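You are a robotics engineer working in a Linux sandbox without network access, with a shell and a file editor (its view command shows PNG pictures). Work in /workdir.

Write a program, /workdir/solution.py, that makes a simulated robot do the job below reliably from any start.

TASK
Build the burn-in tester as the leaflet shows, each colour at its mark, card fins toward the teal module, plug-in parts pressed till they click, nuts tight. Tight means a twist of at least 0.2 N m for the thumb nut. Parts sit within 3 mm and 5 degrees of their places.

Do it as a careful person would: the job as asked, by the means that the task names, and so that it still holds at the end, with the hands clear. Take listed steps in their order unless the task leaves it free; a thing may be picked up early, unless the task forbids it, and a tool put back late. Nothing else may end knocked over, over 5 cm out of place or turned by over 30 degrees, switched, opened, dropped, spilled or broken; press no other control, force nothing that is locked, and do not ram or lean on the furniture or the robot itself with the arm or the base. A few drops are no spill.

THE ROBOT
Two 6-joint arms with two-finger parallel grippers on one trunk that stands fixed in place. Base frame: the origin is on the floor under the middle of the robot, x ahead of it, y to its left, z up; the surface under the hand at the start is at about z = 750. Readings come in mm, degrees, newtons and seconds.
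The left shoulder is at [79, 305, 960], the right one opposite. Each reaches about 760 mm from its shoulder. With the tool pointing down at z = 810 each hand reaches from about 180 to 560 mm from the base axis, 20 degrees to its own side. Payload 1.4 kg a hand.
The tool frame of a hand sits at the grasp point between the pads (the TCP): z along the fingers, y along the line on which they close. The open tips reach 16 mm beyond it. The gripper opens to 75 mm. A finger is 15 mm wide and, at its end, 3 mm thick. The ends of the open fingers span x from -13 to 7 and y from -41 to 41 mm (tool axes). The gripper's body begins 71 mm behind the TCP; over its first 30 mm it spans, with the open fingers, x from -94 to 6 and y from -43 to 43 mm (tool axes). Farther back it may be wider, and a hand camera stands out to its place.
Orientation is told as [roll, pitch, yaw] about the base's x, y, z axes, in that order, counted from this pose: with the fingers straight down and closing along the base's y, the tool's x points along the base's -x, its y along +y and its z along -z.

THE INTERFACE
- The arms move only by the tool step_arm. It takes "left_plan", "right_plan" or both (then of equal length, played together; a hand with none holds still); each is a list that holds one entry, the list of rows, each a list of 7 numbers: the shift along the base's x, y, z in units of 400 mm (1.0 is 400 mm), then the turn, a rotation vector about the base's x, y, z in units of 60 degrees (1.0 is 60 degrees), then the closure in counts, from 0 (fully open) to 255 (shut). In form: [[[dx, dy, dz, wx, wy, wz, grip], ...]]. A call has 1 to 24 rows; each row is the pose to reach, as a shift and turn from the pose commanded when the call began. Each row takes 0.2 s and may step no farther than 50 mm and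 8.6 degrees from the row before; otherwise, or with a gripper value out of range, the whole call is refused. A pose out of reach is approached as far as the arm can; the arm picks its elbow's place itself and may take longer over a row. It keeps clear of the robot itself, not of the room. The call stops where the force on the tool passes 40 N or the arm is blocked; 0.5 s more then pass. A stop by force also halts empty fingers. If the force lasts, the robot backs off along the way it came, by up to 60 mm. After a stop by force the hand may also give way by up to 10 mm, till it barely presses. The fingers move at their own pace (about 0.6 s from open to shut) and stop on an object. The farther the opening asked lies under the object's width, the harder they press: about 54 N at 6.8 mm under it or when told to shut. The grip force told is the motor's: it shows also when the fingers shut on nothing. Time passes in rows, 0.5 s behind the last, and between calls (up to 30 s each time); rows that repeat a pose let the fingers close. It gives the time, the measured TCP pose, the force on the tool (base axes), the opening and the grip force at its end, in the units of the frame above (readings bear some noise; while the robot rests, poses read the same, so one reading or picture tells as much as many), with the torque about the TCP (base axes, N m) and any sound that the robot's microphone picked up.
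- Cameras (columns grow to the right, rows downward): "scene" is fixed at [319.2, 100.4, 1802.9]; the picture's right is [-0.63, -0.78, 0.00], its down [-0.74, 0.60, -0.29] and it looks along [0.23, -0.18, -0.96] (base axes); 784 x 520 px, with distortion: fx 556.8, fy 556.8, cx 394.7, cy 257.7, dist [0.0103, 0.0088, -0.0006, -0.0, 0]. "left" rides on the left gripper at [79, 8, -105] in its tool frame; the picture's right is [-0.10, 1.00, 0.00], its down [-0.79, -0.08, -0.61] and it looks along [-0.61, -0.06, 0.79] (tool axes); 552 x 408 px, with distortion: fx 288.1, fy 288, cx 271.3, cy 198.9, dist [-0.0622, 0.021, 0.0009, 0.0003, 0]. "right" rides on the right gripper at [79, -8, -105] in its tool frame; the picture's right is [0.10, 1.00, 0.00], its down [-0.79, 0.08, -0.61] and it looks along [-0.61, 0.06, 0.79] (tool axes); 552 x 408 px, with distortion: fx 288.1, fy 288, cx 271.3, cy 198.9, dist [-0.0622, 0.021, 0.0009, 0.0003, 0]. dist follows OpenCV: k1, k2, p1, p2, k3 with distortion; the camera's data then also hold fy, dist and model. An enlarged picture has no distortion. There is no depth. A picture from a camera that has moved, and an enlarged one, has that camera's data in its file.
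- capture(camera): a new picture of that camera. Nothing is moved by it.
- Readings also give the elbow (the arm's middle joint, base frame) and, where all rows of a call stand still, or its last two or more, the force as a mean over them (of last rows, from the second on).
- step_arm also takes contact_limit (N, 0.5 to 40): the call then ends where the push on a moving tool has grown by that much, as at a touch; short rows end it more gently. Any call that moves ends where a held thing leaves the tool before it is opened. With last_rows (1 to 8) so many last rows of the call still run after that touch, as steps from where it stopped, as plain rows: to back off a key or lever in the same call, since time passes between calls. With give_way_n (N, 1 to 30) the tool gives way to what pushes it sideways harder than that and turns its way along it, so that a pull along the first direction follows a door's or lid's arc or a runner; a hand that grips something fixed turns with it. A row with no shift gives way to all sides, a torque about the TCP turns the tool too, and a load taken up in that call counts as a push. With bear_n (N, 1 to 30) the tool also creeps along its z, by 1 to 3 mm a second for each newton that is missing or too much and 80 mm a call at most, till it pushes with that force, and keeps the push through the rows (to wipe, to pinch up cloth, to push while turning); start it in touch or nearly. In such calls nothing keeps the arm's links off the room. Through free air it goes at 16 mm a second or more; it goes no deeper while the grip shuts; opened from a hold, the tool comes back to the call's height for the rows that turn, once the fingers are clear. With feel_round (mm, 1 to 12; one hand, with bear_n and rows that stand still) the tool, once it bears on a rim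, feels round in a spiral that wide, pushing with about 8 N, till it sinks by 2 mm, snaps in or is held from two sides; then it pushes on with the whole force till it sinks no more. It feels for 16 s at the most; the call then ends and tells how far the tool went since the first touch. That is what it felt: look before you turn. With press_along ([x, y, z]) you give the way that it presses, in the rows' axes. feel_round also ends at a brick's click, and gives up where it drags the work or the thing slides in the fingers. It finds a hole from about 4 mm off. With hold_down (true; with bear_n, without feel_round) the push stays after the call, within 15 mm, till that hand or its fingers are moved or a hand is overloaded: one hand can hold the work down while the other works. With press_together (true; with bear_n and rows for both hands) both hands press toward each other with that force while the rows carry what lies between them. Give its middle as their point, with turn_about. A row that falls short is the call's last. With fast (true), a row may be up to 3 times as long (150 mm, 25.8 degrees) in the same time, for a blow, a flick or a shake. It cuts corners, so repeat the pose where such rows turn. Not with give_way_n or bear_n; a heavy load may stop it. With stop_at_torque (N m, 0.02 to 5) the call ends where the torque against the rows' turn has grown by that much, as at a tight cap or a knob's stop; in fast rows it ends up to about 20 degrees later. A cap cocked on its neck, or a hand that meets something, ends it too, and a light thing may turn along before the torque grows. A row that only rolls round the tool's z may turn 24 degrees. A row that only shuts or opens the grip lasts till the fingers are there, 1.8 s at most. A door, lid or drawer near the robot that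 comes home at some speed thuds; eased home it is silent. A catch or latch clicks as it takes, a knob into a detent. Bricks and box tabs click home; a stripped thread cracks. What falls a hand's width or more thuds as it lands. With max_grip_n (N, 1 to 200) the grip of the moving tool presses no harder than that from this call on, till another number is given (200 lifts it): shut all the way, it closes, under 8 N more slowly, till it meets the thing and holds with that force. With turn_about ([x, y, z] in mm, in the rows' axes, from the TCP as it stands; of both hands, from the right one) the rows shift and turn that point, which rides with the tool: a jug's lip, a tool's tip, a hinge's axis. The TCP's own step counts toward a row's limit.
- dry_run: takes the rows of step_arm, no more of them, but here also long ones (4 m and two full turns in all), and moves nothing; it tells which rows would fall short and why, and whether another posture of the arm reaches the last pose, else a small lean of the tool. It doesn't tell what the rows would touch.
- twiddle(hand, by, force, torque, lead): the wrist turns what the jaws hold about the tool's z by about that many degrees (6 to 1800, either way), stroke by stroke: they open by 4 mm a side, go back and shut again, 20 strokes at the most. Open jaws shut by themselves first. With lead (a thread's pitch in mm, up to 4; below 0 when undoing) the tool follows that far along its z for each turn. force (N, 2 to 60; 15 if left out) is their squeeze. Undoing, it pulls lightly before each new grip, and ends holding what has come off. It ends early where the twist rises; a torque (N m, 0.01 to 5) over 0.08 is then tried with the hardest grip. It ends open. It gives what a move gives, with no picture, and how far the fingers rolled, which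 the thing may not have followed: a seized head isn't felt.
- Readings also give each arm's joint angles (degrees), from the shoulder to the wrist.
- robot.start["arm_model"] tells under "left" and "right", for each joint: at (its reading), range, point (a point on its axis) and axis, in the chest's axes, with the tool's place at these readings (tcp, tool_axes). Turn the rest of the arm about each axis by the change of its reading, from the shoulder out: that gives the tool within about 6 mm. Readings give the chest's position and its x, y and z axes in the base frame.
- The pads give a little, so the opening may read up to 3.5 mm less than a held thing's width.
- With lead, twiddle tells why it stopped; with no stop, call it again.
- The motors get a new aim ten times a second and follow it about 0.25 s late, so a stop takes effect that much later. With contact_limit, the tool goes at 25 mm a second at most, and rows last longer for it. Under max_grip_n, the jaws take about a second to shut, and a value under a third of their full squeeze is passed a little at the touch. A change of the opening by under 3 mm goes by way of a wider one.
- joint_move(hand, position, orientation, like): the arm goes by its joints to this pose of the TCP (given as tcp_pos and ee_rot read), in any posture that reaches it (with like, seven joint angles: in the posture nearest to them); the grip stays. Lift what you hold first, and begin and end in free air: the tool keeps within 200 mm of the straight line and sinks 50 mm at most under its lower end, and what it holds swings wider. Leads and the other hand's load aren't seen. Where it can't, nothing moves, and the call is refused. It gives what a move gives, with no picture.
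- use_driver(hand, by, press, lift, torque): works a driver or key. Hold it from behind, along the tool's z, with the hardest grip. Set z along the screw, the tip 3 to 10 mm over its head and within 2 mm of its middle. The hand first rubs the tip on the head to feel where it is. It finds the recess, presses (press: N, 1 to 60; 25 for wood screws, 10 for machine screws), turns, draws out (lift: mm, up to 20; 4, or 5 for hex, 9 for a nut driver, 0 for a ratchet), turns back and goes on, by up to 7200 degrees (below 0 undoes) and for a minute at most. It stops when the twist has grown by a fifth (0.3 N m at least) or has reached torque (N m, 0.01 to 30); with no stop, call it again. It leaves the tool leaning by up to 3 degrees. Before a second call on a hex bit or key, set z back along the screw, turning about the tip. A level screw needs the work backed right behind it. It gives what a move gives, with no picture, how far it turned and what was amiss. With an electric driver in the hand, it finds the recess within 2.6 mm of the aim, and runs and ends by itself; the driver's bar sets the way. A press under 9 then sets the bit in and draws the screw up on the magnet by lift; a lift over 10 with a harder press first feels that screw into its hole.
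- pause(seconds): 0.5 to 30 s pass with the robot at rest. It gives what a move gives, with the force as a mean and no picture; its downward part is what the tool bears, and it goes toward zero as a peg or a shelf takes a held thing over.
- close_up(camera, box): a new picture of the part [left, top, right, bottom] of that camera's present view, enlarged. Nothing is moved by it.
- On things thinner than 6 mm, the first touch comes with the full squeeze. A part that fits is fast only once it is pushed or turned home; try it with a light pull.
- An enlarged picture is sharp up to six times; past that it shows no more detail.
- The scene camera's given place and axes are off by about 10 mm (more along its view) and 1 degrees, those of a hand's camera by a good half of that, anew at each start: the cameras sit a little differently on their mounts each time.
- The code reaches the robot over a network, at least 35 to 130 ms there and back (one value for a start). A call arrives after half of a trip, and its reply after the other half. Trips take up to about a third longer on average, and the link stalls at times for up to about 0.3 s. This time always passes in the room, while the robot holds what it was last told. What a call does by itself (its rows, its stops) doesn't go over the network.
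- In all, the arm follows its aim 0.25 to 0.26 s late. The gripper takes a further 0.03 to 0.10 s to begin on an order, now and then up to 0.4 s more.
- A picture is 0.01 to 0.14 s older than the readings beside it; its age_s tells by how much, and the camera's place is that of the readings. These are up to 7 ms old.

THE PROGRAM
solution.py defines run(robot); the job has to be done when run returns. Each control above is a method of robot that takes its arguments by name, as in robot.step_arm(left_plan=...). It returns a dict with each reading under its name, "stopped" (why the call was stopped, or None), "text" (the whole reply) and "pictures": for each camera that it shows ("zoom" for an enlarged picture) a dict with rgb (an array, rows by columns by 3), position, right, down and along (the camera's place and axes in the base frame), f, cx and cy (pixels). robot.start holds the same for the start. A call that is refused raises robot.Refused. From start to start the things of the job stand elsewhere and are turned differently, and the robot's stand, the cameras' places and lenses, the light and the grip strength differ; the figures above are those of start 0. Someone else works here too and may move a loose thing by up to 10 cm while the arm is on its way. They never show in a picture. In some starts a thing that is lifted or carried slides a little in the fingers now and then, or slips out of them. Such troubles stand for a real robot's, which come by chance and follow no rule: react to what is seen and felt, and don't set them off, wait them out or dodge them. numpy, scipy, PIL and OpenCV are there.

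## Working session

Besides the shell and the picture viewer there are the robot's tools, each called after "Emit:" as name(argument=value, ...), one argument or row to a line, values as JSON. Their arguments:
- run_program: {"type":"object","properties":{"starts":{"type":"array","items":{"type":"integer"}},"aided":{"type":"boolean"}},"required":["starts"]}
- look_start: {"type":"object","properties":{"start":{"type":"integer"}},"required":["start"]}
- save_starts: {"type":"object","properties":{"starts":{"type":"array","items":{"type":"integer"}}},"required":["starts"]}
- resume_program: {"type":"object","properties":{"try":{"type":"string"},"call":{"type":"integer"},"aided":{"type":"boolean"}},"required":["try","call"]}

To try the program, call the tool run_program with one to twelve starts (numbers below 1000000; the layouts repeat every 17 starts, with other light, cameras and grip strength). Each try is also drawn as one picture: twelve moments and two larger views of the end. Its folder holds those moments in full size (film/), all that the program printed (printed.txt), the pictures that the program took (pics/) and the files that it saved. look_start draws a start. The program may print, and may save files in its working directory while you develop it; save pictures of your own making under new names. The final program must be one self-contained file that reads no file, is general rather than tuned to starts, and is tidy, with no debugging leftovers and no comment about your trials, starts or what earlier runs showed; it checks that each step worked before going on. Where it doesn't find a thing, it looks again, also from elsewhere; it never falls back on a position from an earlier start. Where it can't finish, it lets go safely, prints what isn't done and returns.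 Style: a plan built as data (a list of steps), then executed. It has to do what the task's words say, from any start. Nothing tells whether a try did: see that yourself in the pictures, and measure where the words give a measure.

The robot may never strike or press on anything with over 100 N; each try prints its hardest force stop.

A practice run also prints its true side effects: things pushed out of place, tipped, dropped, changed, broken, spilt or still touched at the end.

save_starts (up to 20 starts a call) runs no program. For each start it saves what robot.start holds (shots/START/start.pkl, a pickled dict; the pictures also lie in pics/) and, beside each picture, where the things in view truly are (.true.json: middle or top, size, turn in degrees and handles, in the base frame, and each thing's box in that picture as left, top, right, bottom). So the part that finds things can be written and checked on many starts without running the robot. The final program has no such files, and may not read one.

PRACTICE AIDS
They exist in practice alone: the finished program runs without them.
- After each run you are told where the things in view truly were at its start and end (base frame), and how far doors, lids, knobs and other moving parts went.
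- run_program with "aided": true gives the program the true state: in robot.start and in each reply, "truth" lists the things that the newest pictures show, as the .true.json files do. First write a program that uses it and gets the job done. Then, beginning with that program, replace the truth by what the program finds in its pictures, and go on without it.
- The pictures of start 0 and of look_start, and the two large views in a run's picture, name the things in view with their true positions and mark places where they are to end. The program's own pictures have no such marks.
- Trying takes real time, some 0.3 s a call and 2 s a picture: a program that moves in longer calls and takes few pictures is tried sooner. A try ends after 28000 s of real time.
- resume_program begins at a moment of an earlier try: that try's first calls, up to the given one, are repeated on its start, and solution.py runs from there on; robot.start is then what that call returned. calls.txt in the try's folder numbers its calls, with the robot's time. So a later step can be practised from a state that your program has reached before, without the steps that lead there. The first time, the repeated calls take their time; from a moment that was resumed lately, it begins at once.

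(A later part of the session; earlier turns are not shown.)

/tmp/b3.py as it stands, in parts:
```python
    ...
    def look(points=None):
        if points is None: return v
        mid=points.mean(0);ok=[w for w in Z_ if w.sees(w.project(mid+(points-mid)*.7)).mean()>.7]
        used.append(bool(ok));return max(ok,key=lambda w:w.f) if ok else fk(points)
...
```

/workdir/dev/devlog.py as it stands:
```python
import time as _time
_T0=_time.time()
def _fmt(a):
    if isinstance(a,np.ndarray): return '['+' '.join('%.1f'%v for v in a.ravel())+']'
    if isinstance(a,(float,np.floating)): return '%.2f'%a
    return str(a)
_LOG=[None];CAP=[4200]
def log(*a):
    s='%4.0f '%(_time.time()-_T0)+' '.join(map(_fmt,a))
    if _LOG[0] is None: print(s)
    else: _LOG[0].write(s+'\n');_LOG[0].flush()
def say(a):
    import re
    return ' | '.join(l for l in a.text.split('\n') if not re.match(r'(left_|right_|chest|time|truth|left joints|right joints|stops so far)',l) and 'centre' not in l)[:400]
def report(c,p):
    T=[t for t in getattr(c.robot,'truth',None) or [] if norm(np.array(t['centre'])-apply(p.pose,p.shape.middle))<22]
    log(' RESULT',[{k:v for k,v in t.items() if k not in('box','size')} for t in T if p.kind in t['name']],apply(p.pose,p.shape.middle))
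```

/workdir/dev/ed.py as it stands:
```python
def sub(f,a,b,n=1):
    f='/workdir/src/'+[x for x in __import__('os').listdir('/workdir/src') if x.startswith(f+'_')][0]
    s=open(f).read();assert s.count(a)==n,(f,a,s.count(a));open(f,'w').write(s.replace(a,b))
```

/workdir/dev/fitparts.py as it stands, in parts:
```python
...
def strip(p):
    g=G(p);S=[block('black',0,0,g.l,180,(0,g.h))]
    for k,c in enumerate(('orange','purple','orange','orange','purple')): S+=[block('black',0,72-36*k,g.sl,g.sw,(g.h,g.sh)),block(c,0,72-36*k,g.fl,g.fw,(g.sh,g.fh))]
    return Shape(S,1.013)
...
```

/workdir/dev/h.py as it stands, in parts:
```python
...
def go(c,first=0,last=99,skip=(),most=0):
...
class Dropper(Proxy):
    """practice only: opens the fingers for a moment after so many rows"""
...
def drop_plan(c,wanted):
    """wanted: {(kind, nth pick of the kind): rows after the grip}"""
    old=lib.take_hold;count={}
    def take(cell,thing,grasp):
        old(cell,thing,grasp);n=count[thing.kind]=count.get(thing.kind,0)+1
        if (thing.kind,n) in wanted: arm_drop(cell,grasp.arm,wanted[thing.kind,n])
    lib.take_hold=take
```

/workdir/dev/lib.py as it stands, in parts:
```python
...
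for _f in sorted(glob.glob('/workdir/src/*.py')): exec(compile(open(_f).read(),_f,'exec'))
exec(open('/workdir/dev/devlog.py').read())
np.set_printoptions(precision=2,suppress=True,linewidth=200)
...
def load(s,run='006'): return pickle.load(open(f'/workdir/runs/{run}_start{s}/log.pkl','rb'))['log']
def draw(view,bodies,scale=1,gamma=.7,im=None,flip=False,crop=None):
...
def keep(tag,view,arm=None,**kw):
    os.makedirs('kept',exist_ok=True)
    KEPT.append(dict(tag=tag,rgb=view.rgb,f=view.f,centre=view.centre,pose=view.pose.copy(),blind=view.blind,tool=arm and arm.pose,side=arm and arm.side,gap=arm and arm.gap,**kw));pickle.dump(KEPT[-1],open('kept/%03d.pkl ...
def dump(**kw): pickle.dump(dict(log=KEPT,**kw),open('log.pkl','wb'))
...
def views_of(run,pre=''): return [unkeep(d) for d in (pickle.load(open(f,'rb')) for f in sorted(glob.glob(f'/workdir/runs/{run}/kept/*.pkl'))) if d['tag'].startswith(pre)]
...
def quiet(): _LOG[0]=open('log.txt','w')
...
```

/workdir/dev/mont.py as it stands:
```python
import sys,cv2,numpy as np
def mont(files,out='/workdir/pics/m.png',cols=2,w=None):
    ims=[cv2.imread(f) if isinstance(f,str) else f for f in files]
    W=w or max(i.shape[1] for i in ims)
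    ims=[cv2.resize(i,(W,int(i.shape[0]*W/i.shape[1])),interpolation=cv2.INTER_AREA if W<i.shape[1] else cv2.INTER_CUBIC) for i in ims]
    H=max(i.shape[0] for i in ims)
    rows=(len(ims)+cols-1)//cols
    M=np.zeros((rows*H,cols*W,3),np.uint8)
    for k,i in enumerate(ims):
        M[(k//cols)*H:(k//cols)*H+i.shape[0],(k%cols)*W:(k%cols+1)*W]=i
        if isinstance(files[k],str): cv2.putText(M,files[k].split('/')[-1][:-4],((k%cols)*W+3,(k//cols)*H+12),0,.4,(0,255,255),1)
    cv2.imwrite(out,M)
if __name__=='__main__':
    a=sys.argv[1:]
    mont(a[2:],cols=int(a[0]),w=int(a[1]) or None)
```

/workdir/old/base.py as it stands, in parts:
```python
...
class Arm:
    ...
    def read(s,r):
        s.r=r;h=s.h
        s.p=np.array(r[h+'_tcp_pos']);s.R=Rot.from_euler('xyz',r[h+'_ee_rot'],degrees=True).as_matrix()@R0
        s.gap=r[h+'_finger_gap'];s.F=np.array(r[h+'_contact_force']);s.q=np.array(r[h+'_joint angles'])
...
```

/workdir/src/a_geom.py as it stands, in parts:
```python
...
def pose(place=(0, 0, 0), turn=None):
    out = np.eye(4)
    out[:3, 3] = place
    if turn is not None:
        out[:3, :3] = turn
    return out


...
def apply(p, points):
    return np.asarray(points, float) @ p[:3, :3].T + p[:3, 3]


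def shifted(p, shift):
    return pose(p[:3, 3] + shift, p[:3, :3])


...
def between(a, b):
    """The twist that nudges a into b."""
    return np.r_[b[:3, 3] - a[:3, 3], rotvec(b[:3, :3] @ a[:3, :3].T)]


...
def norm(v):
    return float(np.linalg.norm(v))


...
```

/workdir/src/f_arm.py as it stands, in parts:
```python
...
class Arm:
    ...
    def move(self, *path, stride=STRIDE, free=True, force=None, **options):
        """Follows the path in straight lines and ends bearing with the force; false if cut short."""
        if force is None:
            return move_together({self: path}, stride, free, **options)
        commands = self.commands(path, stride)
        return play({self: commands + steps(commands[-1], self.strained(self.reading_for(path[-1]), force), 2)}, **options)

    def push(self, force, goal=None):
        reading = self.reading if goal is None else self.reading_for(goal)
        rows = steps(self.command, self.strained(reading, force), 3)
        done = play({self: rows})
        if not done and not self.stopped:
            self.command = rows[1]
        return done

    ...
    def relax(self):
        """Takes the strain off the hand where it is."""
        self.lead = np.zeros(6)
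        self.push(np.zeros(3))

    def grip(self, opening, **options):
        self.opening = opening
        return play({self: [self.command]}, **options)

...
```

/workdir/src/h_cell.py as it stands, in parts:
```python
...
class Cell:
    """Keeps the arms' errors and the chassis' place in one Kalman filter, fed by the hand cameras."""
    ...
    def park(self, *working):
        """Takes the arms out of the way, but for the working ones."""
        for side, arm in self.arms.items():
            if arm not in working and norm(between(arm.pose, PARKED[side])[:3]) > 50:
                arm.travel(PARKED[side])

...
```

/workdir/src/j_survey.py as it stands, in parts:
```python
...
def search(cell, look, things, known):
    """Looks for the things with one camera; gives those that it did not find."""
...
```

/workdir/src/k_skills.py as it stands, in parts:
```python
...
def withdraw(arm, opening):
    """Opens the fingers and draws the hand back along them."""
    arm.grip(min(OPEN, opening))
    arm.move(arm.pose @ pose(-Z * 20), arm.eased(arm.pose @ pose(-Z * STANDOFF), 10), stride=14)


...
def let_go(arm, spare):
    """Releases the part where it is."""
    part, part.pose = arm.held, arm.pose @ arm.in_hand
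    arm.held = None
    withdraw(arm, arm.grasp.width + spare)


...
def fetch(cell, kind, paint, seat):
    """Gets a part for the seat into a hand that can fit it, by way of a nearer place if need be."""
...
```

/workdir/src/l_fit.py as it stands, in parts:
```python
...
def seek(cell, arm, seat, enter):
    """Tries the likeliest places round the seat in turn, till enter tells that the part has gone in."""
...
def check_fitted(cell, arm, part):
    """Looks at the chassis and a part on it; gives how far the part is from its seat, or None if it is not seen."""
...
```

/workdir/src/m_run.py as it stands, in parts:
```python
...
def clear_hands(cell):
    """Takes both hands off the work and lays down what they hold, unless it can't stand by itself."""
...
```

```bash
cd /workdir; cat > /tmp/e4.py <<'EOF'
from ed import sub
sub('k',"""    if thing.kind == 'fuse':  # slowly at first, so as not to jolt the strip
        arm.grip(0, max_grip_n=5)
""","")
EOF
dev/py /tmp/e4.py
grep -v miss runs/030_start32/log.txt | grep -A42 "STEP 6" | cut -c1-170;echo; grep -v miss runs/031_start48/log.txt | grep -A42 "STEP 6" | cut -c1-170; grep -n "max_grip_n': 200" -A2 runs/042_start1072/trace.txt | tail -8 | cut -c1-250
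```

```text
 375 #### STEP 6 fit relay 2 of 2
 375 CHECKPOINT 6 119
 375 ==  relay right 28 12 0.00
 382 inspect relay right 1.00 105 [5.7 2.1 -1.2 -0.1 0.2 -0.4]
 385  at [-1.4 0.4 -0.9 -0.1 0.2 0.1] [-4.1 0.5 0.9]
 391  gripped [-0.4 0.4 -1.0 -0.0 -0.1 0.1] 27.10
 394  lifted 27.10
 400  in hand 1.00 84 [-0.9 0.1 1.3 -0.3 -0.5 0.5]
 401 right chassis 0.90 578 [1.2 -1.5 -0.3 0.0 0.1 0.0] 2.63
 407  in hand 0.63 48 [0.1 0.2 0.7 -0.8 2.0 0.6]
 408   loose 1.00 58 [-0.9 0.1 -1.8 -0.3 -8.6 0.8]
 408 right chassis 0.76 245 [0.1 0.1 -0.6 -0.3 0.2 -0.0] 4.21
 413  settled [0.0 0.0 0.0] [0.1 -0.3 8.6 0.0 0.1 0.1]
 415  down [2.1 0.0 3.2 -0.2 -0.3 0.1] [-1.8 -1.7 2.7] 2
 417  press [1.4 0.0 0.6 -0.5 -0.3 0.1] [2.3 0.1 8.8] 0
 420  press [0.7 -0.7 -1.5 -0.5 -0.0 0.1] [-4.7 -1.1 13.7] 0
 422  press [1.2 -0.9 -2.6 -0.5 -0.3 0.0] [5.2 0.6 18.8] 1
 425  hops 0
 431 right chassis 0.89 374 [-0.3 0.5 0.5 -0.0 0.1 0.0] 0.82
 431  SEATED relay 1.00 [0.7 -0.1 2.4 -0.5 3.9 -0.3]
 431  RESULT [{'name': 'plug-in relay', 'centre': [466.0, -192.0, 781.0], 'yaw': -92.0, 'tilt': 8, 'foot_top_z': [763.0, 799.0]}] [454.9 -195.2 780.4]
 431 #### STEP 7 fit relay 1 of 2
 431 CHECKPOINT 7 145
 435 == stage relay right 38 0 [380.0 110.0 0.0 0.0 0.0 0.0]
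 446 inspect relay right 0.85 123 [7.4 1.1 1.5 -0.1 -0.5 -0.3]
 449  at [-0.1 -1.9 1.3 -0.2 -0.2 0.1] [-6.7 1.6 -0.4]
 452  gripped [2.1 -0.3 2.7 -0.1 -0.5 -0.1] 27.00
 454  lifted 27.00
 469  set down [-1.2 0.2 3.1 0.1 -0.1 0.1] [0.4 1.8 3.0] 27.00
 473 ==  relay left 28 12 0.00
 486 inspect relay left 1.00 105 [-0.8 0.7 -2.7 0.4 0.4 -0.7]
 489  at [-0.6 0.9 -0.7 0.1 -0.1 0.0] [3.9 -2.3 -0.4]
 490  gripped [-0.6 1.0 -0.7 -0.0 0.3 -0.2] 27.10
 493  lifted 27.10
 499  in hand 1.00 81 [-1.5 -0.1 0.7 -0.0 -0.7 0.3]
 499 left chassis 0.91 579 [0.6 0.1 -1.8 0.2 0.0 -0.4] 5.88
 508  in hand 0.68 54 [-0.7 0.5 0.2 -0.2 1.8 0.2]
 509   loose 1.00 63 [-1.7 0.2 -2.4 -0.0 -9.4 0.3]
 510 left chassis 0.73 252 [-0.3 -0.1 -0.4 0.4 0.2 -0.0] 4.56
 516  settled [0.0 0.0 0.0] [-0.1 -0.3 7.0 0.1 0.2 -0.1]
 518  down [0.5 0.2 5.4 0.2 -0.2 -0.1] [4.5 -2.5 2.9] 0
 521  press [1.8 0.6 0.6 0.5 -0.6 -0.0] [1.5 -1.0 7.2] 0
 523  press [2.6 1.7 -0.2 0.5 -0.6 0.1] [6.1 -2.9 11.8] 0

 390 #### STEP 6 fit relay 2 of 2
 390 CHECKPOINT 6 120
 390 ==  relay right 28 12 0.00
 396 inspect relay right 0.99 150 [6.4 3.1 0.0 -0.6 0.2 0.9]
 400  at [-0.6 0.5 -0.8 0.0 0.2 -0.1] [-1.2 1.0 0.5]
 401  gripped [0.7 -0.2 -1.4 -0.1 -0.4 -0.0] 27.20
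 403  lifted 27.10
 409  in hand 0.66 63 [3.6 -0.4 9.0 0.2 0.2 -0.4]
 409   loose 0.77 68 [-0.5 -0.7 17.8 -0.2 -0.3 -0.7]
 410 right chassis 0.94 1000 [1.0 -1.7 -0.6 -0.1 0.0 0.0] 2.63
 418  in hand 0.48 50 [0.7 -0.1 2.7 0.4 -0.1 -0.1]
 419   loose 0.79 83 [-4.0 -0.8 8.3 0.3 -0.7 -0.2]
 420 right chassis 0.81 364 [0.2 -1.2 -0.5 -0.3 0.1 -0.1] 4.89
 425  settled [0.0 0.0 0.0] [-0.5 -0.2 9.2 0.0 0.1 0.2]
 427  down [1.0 0.4 2.6 0.1 -0.3 0.1] [0.0 0.7 2.3] 2
 429  press [0.1 0.5 -0.5 -0.2 -0.2 -0.2] [-2.6 -0.8 7.5] 0
 432  press [0.3 -0.3 -2.7 -0.2 -0.4 0.0] [1.2 -0.7 13.6] 0
 434  press [-0.6 -1.0 -3.6 -0.4 -0.0 -0.0] [-1.4 -0.3 17.8] 1
 436  hops 0
 443 right chassis 0.90 525 [-0.2 0.5 -0.1 -0.2 0.1 0.1] 1.44
 443  SEATED relay 0.98 [0.3 0.0 2.2 -0.6 -8.3 -0.4]
 443  RESULT [] [453.8 -176.5 780.1]
 443 #### STEP 7 fit relay 1 of 2
 443 CHECKPOINT 7 142
 449 == stage relay right 36 0 [290.0 110.0 0.0 0.0 0.0 150.0]
 457 inspect relay right 0.91 149 [5.8 2.4 2.5 0.3 -0.0 -0.1]
 460  at [2.3 -0.9 0.9 -0.2 -0.7 -0.1] [7.0 -0.5 -1.5]
 463  gripped [0.2 0.4 0.6 0.2 0.1 0.2] 20.00
 465  lifted 20.00
 480  set down [-0.6 -0.6 1.5 0.0 0.0 0.2] [-1.9 -4.5 3.5] 20.00
 484 ==  relay right 28 21 4.50
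 490 inspect relay right 0.91 155 [-2.5 0.1 1.4 0.1 0.4 -0.0]
 494  at [0.3 0.0 0.4 -0.1 -0.1 0.1] [1.3 0.3 1.2]
 495  gripped [0.0 -0.1 0.3 -0.2 -0.3 0.1] 26.90
 497  lifted 26.90
 510  in hand 1.00 102 [-0.9 -0.1 -1.4 -0.1 -0.4 -0.1]
 511 right chassis 0.93 941 [1.7 -0.8 0.3 0.2 -0.0 -0.3] 6.95
 517  in hand 1.00 70 [-0.9 -0.0 -1.3 -0.3 -0.2 -0.1]
 518 right chassis 0.88 332 [-0.6 0.1 -0.1 0.2 0.1 -0.1] 1.31
 528  settled [0.0 0.0 0.0] [-0.6 1.1 9.3 0.2 -0.1 0.0]
 530  down [-0.0 0.4 6.6 -0.1 0.1 0.1] [-0.7 -0.5 0.9] 3
 532  press [-1.2 0.1 2.4 -0.4 0.2 0.3] [5.5 3.6 5.9] 0
 535  press [-0.1 -2.0 -1.6 -0.5 0.4 0.2] [4.1 3.5 14.8] 1
--
702:702 step_arm {'left_plan': '1 rows to [0.0, 0.0, 0.0, 0.0, 0.0, 0.0, 255.0]', 'max_grip_n': 200} -> t1007.7 [333.1, 178.5, 766.8] [-1.3, -0.6, 49.2] F[0.4, -0.9, 2.4] T[0.07, -0.03, -0.02] g23.8/51.3 
703-703 step_arm {'left_plan': '5 rows to [4.0, -1.1, 32.5, -0.2, -0.9, -0.2, 255.0]'} -> t1009.3 [333.6, 178.3, 795.2] [-1.3, -0.6, 49.2] F[-1.3, -0.3, -2.0] T[0.01, -0.05, 0.02] g23.8/51.1 
704-704 step_arm {'left_plan': '10 rows to [86.1, -125.8, 92.7, -0.5, 1.0, 13.4, 255.0]'} -> t1011.9 [422.3, 53.5, 890.8] [-1.2, -0.1, 62.6] F[-5.5, 2.4, -1.2] T[-0.02, -0.02, -0.01] g23.8/51.1 
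--
750:750 step_arm {'left_plan': '1 rows to [0.0, 0.0, 0.0, 0.0, 0.0, 0.0, 255.0]', 'max_grip_n': 200} -> t1141.0 [420.2, 53.2, 858.0] [-0.3, -2.9, -37.3] F[-0.1, 0.3, -0.2] T[-0.04, 0.1, -0.05] g23.0/50.2 
751-751 step_arm {'left_plan': '2 rows to [-0.4, -0.7, -0.0, -0.0, -0.0, -2.5, 255.0]'} -> t1142.0 [420.1, 52.5, 858.4] [-0.4, -2.9, -37.6] F[1.1, -1.7, 0.2] T[0.03, -0.02, 0.29] g23.0/50.9 
752-752 step_arm {'left_plan': '2 rows to [-0.1, -0.3, -0.0, -0.0, -0.0, -0.9, 255.0]'} -> t1143.0 [420.3, 52.6, 858.3] [-0.3, -2.9, -38.2] F[2.2, -1.8, 1.2] T[-0.01, 0.05, 0.2] g23.0/50.6 
```

```bash
cd /workdir; cat > /tmp/t5.py <<'EOF'
import glob,re,collections,numpy as np
n=collections.Counter()
for f in sorted(glob.glob('/workdir/runs/0[2-9]*/log.txt')):
    run=f.split('/')[-2]
    if run<'031': continue
    L=open(f).read().split('\n');H=[]
    for i,l in enumerate(L):
        if ' == ' in l: H=[];head=l.split('==')[1].strip()
        m=re.search(r'(in hand|loose) ([\d.]+) (\d+) \[(.*)\]',l)
        if m: H.append((m.group(1)[0],float(m.group(2)),int(m.group(3)),[float(x) for x in m.group(4).split()]))
        m=re.search(r'SEATED (?:\w+ )?(\w+) ([\d.]+) \[(.*)\]',l)
        if not m: continue
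        n[m.group(1)]+=1
        r=re.search(r"'tilt': (\d+)",L[i+1]);has='centre' in L[i+1];tr=int(r.group(1)) if r else (0 if has else -1)
        if any(np.linalg.norm(h[3][:3])>3.5 and h[1]>.6 for h in H) and m.group(1) not in('nut','bar'):
            print(run,head,'| seated',m.group(3),'truth',tr);[print('       ',h) for h in H]
print(n)
EOF
dev/py /tmp/t5.py | cut -c1-150
```

```text
031_start40 teal module right 30 21 6.06 | seated -0.1 -0.0 0.4 0.3 1.1 -0.1 truth -1
        ('i', 0.99, 87, [0.7, -0.0, 3.5, -0.2, 1.3, 0.1])
        ('i', 0.79, 58, [0.7, -0.3, 2.0, -0.3, 0.1, -0.2])
        ('i', 0.83, 80, [0.7, -0.1, 3.3, -0.2, 1.0, -0.2])
031_start40 fan left 60 48 38.84 | seated -0.1 -0.3 0.1 -0.4 -0.3 0.3 truth -1
        ('i', 0.89, 106, [5.4, 0.4, 6.1, 0.0, 0.0, 0.5])
        ('i', 0.87, 106, [1.6, 0.1, 1.2, -0.3, -0.3, -0.2])
        ('i', 0.56, 39, [0.3, 0.0, -0.1, 0.0, -0.1, -0.0])
        ('l', 0.58, 40, [0.4, 0.0, -0.2, 0.0, -0.1, -0.1])
        ('i', 1.0, 131, [-6.5, -0.2, -4.2, -0.4, -0.6, -0.4])
        ('i', 1.0, 133, [0.0, 0.1, -0.4, -0.1, -0.5, -0.1])
        ('i', 1.0, 133, [0.1, 0.1, -0.4, -0.1, -0.4, -0.1])
031_start46 orange card left 11.70 35 26.25 | seated -0.1 0.2 0.7 0.2 0.2 0.5 truth -1
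        ('i', 0.99, 117, [1.9, 0.1, 3.6, -0.4, -0.3, -0.2])
        ('i', 0.91, 107, [2.3, 0.2, 3.1, -0.4, 0.3, 0.1])
        ('i', 0.79, 103, [2.4, -0.4, 2.9, 0.2, 0.4, 0.7])
        ('i', 0.86, 107, [2.6, -0.6, 2.7, 0.3, 0.2, 0.2])
031_start48 relay right 28 12 0.00 | seated 0.3 0.0 2.2 -0.6 -8.3 -0.4 truth -1
        ('i', 0.66, 63, [3.6, -0.4, 9.0, 0.2, 0.2, -0.4])
        ('l', 0.77, 68, [-0.5, -0.7, 17.8, -0.2, -0.3, -0.7])
        ('i', 0.48, 50, [0.7, -0.1, 2.7, 0.4, -0.1, -0.1])
        ('l', 0.79, 83, [-4.0, -0.8, 8.3, 0.3, -0.7, -0.2])
033_start18 grey module right 30 24 6.00 | seated -0.2 0.1 0.8 -0.5 2.5 0.5 truth 1
        ('i', 0.93, 78, [-1.3, -0.3, 1.0, 0.3, 1.2, 0.1])
        ('i', 0.72, 48, [-1.5, 0.1, -0.8, 0.2, -0.2, -0.0])
        ('i', 0.8, 69, [-1.3, -0.4, 0.6, 0.5, 1.1, 0.3])
        ('i', 0.62, 45, [-1.5, 0.1, -0.8, 0.1, -0.2, -0.0])
        ('l', 0.96, 60, [-3.3, -0.4, 3.1, 0.5, -0.7, 0.1])
033_start30 fan left 60 40 14.00 | seated -0.1 -0.0 0.3 -0.2 0.6 -0.4 truth 1
        ('i', 1.0, 173, [-0.7, 0.2, -0.3, -0.2, 0.1, 0.1])
        ('i', 0.73, 128, [1.8, 1.7, -3.0, -0.9, 1.2, -0.4])
        ('i', 0.82, 134, [-0.9, 0.3, -0.3, -0.2, 0.0, 0.1])
        ('i', 0.87, 144, [-0.8, 0.3, -0.3, -0.2, 0.1, 0.1])
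033_start31 fan left 60 40 14.00 | seated 0.0 -0.0 0.1 -0.0 -0.1 0.2 truth 0
        ('i', 1.0, 170, [0.5, 0.0, -0.5, -0.1, 0.3, -0.0])
        ('i', 0.98, 105, [2.8, 0.1, 2.1, -0.0, 0.1, 0.1])
034_start20 grey module right 30 24 6.00 | seated -0.0 -0.0 0.5 0.4 1.0 0.4 truth 0
        ('i', 0.8, 70, [-0.2, -0.2, 1.8, -0.6, -0.2, -0.6])
        ('i', 0.7, 72, [0.1, 0.1, 0.0, -0.6, -1.1, -0.1])
        ('l', 0.99, 89, [-0.8, -0.2, 4.8, 0.1, 1.5, 0.1])
        ('i', 0.77, 81, [0.1, -0.4, 3.2, -0.1, 1.5, 0.2])
        ('i', 0.63, 70, [-0.2, -0.6, 1.2, -0.2, -0.8, -0.1])
        ('l', 0.77, 77, [-0.7, -1.2, 1.9, 0.7, -0.8, 0.9])
        ('i', 0.85, 77, [-0.2, -0.5, 2.9, -0.1, 0.7, 0.3])
035_start50 grey module right 30 24 6.00 | seated -0.1 0.2 0.8 0.3 1.0 0.0 truth -1
        ('i', 0.99, 90, [-2.0, -0.4, 0.5, -0.1, 1.2, -0.3])
        ('i', 0.59, 47, [-1.9, 0.1, -1.0, -0.0, -0.4, 0.0])
        ('l', 0.78, 61, [-3.1, -0.2, 2.0, -0.0, 0.8, -0.0])
        ('i', 0.78, 77, [-2.0, -0.3, 0.6, -0.0, 0.8, 0.0])
035_start50 relay right 28 24 28.25 | seated 0.3 -0.0 1.1 -0.2 -1.8 -0.2 truth -1
        ('i', 0.99, 91, [-4.5, -0.2, -4.6, -0.1, 0.5, 0.0])
        ('i', 0.97, 79, [-0.7, 0.1, 0.8, -0.2, 0.1, -0.2])
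        ('i', 0.94, 54, [-0.7, 0.1, 0.9, -0.1, 0.3, -0.1])
035_start58 grey module right 30 24 6.00 | seated -0.0 -0.0 0.7 0.5 0.7 0.4 truth -1
        ('i', 0.69, 62, [-1.6, -0.3, 0.5, -0.4, 0.0, -0.1])
        ('l', 0.84, 83, [-3.1, -0.2, 2.1, -0.1, 1.1, -0.1])
        ('i', 0.77, 61, [-1.9, -0.6, -0.3, 0.3, 0.9, 0.3])
035_start59 grey module right 30 24 6.00 | seated -0.2 0.0 0.6 0.7 1.4 1.1 truth -1
        ('i', 0.95, 85, [-2.3, -0.2, 0.4, -0.3, 1.3, -0.2])
        ('i', 0.79, 69, [-2.4, -0.6, -0.7, 0.5, 0.3, 0.8])
        ('i', 0.77, 74, [-2.4, 0.0, -2.0, -0.3, -1.1, 0.0])
        ('i', 0.79, 76, [-2.3, -0.3, 0.2, -0.2, 0.8, -0.0])
        ('i', 0.62, 64, [-2.4, -0.6, -0.5, 0.5, 0.3, 0.6])
        ('l', 0.86, 85, [-3.5, -0.4, 0.9, -0.1, -0.1, 0.3])
        ('i', 0.76, 73, [-2.4, 0.1, -2.7, -0.3, -1.8, 0.0])
        ('i', 0.71, 70, [-2.3, -0.3, 0.2, -0.0, 0.9, 0.2])
        ('i', 0.62, 65, [-2.5, -0.7, -0.9, 0.9, -0.6, 0.8])
        ('l', 0.79, 78, [-3.6, -0.4, 1.7, 0.2, 0.0, 0.0])
035_start59 fan left 60 40 14.07 | seated -0.0 -0.1 0.3 -0.2 -0.7 -0.3 truth -1
        ('i', 0.92, 135, [4.5, -0.0, 3.8, -0.1, 1.2, -0.3])
        ('i', 1.0, 137, [-0.5, 0.2, 2.5, -0.1, -1.5, 0.2])
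035_start59 fan left 60 35 17.78 | seated 0.0 -0.0 0.1 -0.2 -0.3 0.1 truth -1
        ('i', 1.0, 138, [1.5, -0.0, 5.7, 0.2, -1.5, 0.2])
        ('i', 1.0, 105, [-0.4, 0.0, 0.4, -0.2, -0.9, -0.2])
035_start60 fan left 60 40 18.92 | seated 0.1 -0.2 0.1 -0.5 -0.3 0.6 truth -1
        ('i', 0.98, 141, [0.3, 0.2, -0.2, -0.2, 0.2, 0.1])
        ('i', 0.74, 125, [2.4, 1.6, -2.4, -1.2, 1.1, -0.5])
        ('i', 1.0, 148, [0.1, 0.3, -0.3, -0.2, -0.2, -0.0])
        ('i', 1.0, 157, [0.2, 0.3, -0.4, -0.3, 0.1, -0.0])
042_start53 orange card left 11.70 21 16.70 | seated -0.0 -0.3 2.5 -0.0 -1.4 0.0 truth 1
        ('i', 0.87, 122, [2.1, 0.4, 3.4, -0.2, 0.2, 0.1])
        ('i', 0.84, 115, [2.5, 0.5, 3.0, -0.1, 0.3, 0.1])
042_start53 white card left 11.70 12 1.94 | seated -0.2 -0.2 -0.2 -0.1 0.8 -0.1 truth 0
        ('i', 0.84, 99, [-1.8, -1.8, -1.9, 1.9, 0.3, -0.4])
        ('i', 0.58, 79, [-2.1, 0.9, -2.0, -0.8, 0.1, -0.0])
        ('l', 0.82, 99, [-1.7, 1.0, -3.4, -0.8, -0.2, -0.1])
Counter({'card': 125, 'fuse': 118, 'module': 102, 'relay': 102, 'fan': 63, 'nut': 42, 'bar': 33})
```

```bash
cd /workdir; cat > /tmp/t3.py <<'EOF'
from h import *
V=[v for v in views_of('031_start48') if 'relay' in v.tag and not v.tag.startswith('locate')]
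ims=[]
for v in V[:4]+V[-3:-1]:
    im=draw(v,v.d['bodies'][:1],flip=True);cv2.putText(im,v.tag,(3,14),0,.5,(0,255,255),1);ims.append(im)
mont(ims,cols=3,w=520)
EOF
dev/py /tmp/t3.py
```

```text
(no output)
```

View /workdir/pics/m.png

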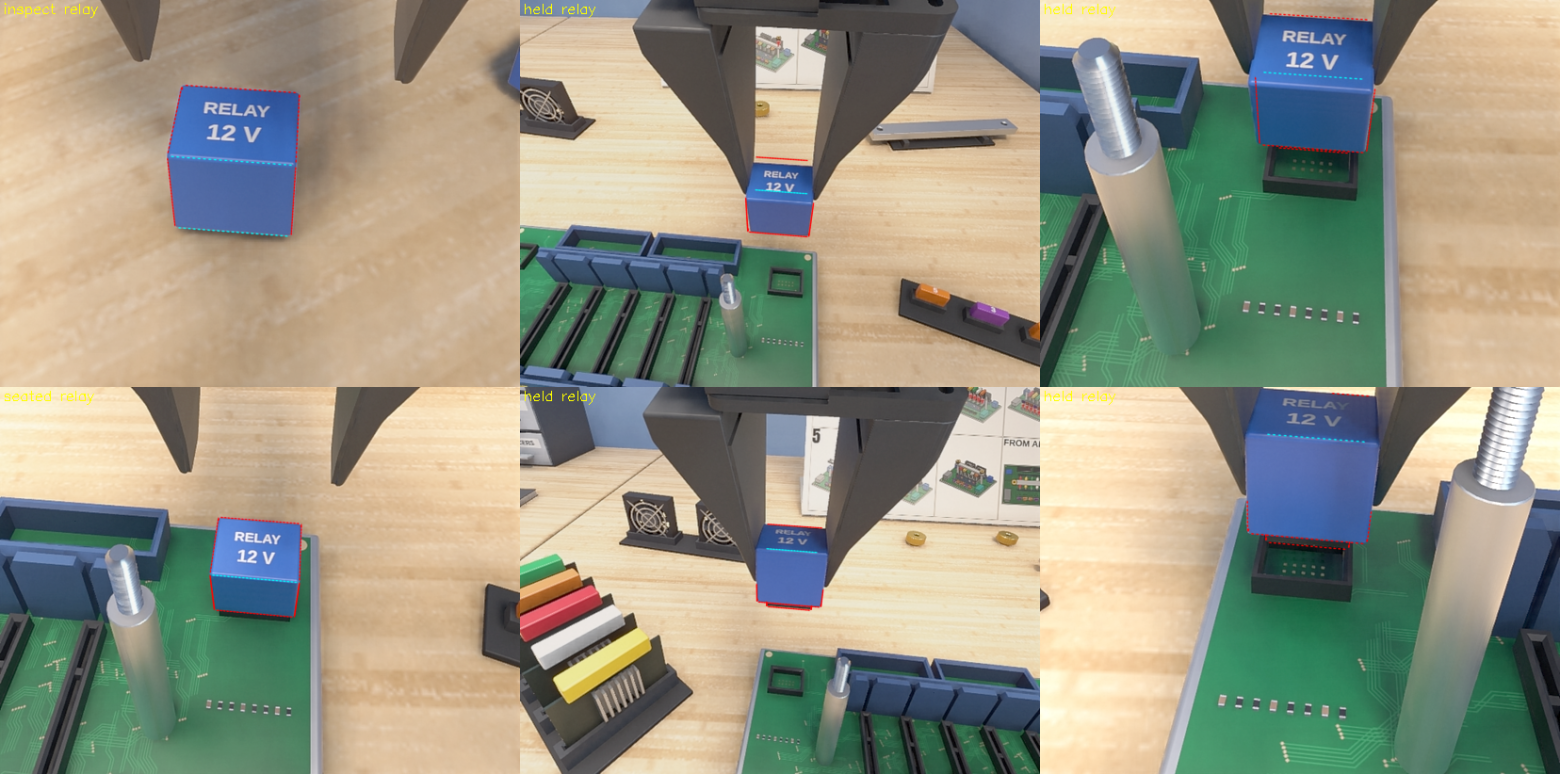

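```bash
cd /workdir; cat >> dev/h.py <<'EOF'
def which_start(robot):
    f='/workdir/dev/startmap.pkl'
    return pickle.load(open(f,'rb')).get(tuple(np.round(robot.start['right_tcp_pos']+robot.start['left_tcp_pos'],1)))
def truth_near(c,p):
    return [{k:v for k,v in t.items() if k not in('box','size')} for t in c.robot.truth or [] if norm(np.array(t['centre'])-apply(p.pose,p.shape.middle))<25 and p.kind in t['name']]
EOF
cat > /tmp/t6.py <<'EOF'
import glob,pickle,numpy as np
M={}
for f in glob.glob('/workdir/shots/*/start.pkl'):
    d=pickle.load(open(f,'rb'));M[tuple(np.round(list(d['right_tcp_pos'])+list(d['left_tcp_pos']),1))]=int(f.split('/')[-2])
pickle.dump(M,open('/workdir/dev/startmap.pkl','wb'));print(len(M),type(d['right_tcp_pos']))
EOF
dev/py /tmp/t6.py
cat > solution.py <<'EOF'
import sys;sys.path.insert(0,'/workdir/dev')
from h import *
import lib
def tilt_test(c,kind,index,about,angle,mode):
    seat=pose(SEATS[kind][index]);arm=fetch(c,kind,c.marks[kind][index] if kind in c.marks else None,seat);part=arm.held;g=arm.grasp
    seek(c,arm,seat@pose(turn=rot(about*angle)),plug_in)
    let_go(arm,7);part.holder,part.slot=c.chassis,seat;c.put(c.chassis,c.chassis.pose)
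    def see(tag):
        d=check_fitted(c,arm,part);log('XX',kind,tag,d,truth_near(c,part),arm.clicks);return d
    see('clicked')
    def hold(tilt):
        goal=part.pose@pose(turn=rot(about*tilt))@g.pose;arm.opening=g.width+8
        arm.move(goal@pose(-Z*20),stride=12);arm.move(goal,stride=7);arm.grip(0);log('XX hold',arm.gap,between(goal,arm.pose));return goal
    if mode==0:
        # press on top with shut fingers
        arm.grip(0);top=shifted(part.pose@g.pose,Z*(part.shape.high[2]+8-g.pose[2,3]+8))
        arm.move(shifted(top,Z*12),stride=12);arm.move(top,stride=4,free=False);s=arm.pose
        for f in(10,20,28): arm.push(-Z*f,s);log('XX top',between(top,arm.pose),arm.force,say(arm))
        arm.relax();withdraw(arm,30);see('top pressed')
    goal=hold(angle)
    back=part.pose@pose(turn=rot(-about*angle*1.5))@g.pose
    arm.move(back,stride=3,free=False);arm.push(-Z*12,back);log('XX turned',between(goal,arm.pose),arm.force,arm.torque,say(arm));arm.relax();withdraw(arm,g.width+8);see('turned')
    goal=hold(0);s=arm.pose
    for f in(4,8,12,16,20,25):
        arm.push(Z*f,s);log('XX pull',f,between(s,arm.pose),arm.force,arm.gap,say(arm))
        if between(s,arm.pose)[2]>7: break
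    v=arm.look();keep('pulled',v,arm);log('XX',truth_near(c,part))
    arm.push(-Z*3,s);arm.push(-Z*15,s);log('XX back',between(s,arm.pose),arm.force,say(arm));arm.relax();withdraw(arm,g.width+8);see('after pull')
def run(robot):
    quiet();lib.CAP[0]=1700
    c=Cell(Dropper(robot));s=which_start(robot)
    if s in(1003,1004,1006):
        go(c,0,4)
        for a in(('relay',1,Y,8,s%2),('fuse',4,X,7,s%2)):
            try: tilt_test(c,*a)
            except Trouble as e: print(e);clear_hands(c)
        c.park();return
    n,rows={1002:(1,4),1005:(1,9),1008:(1,14),1010:(2,6),1013:(2,11),1015:(1,19),1018:(2,17)}[s];drop_plan(c,{('bar',n):rows})
    go(c,0,21,skip=range(8,20))
EOF
```

```text
117 <class 'list'>
```

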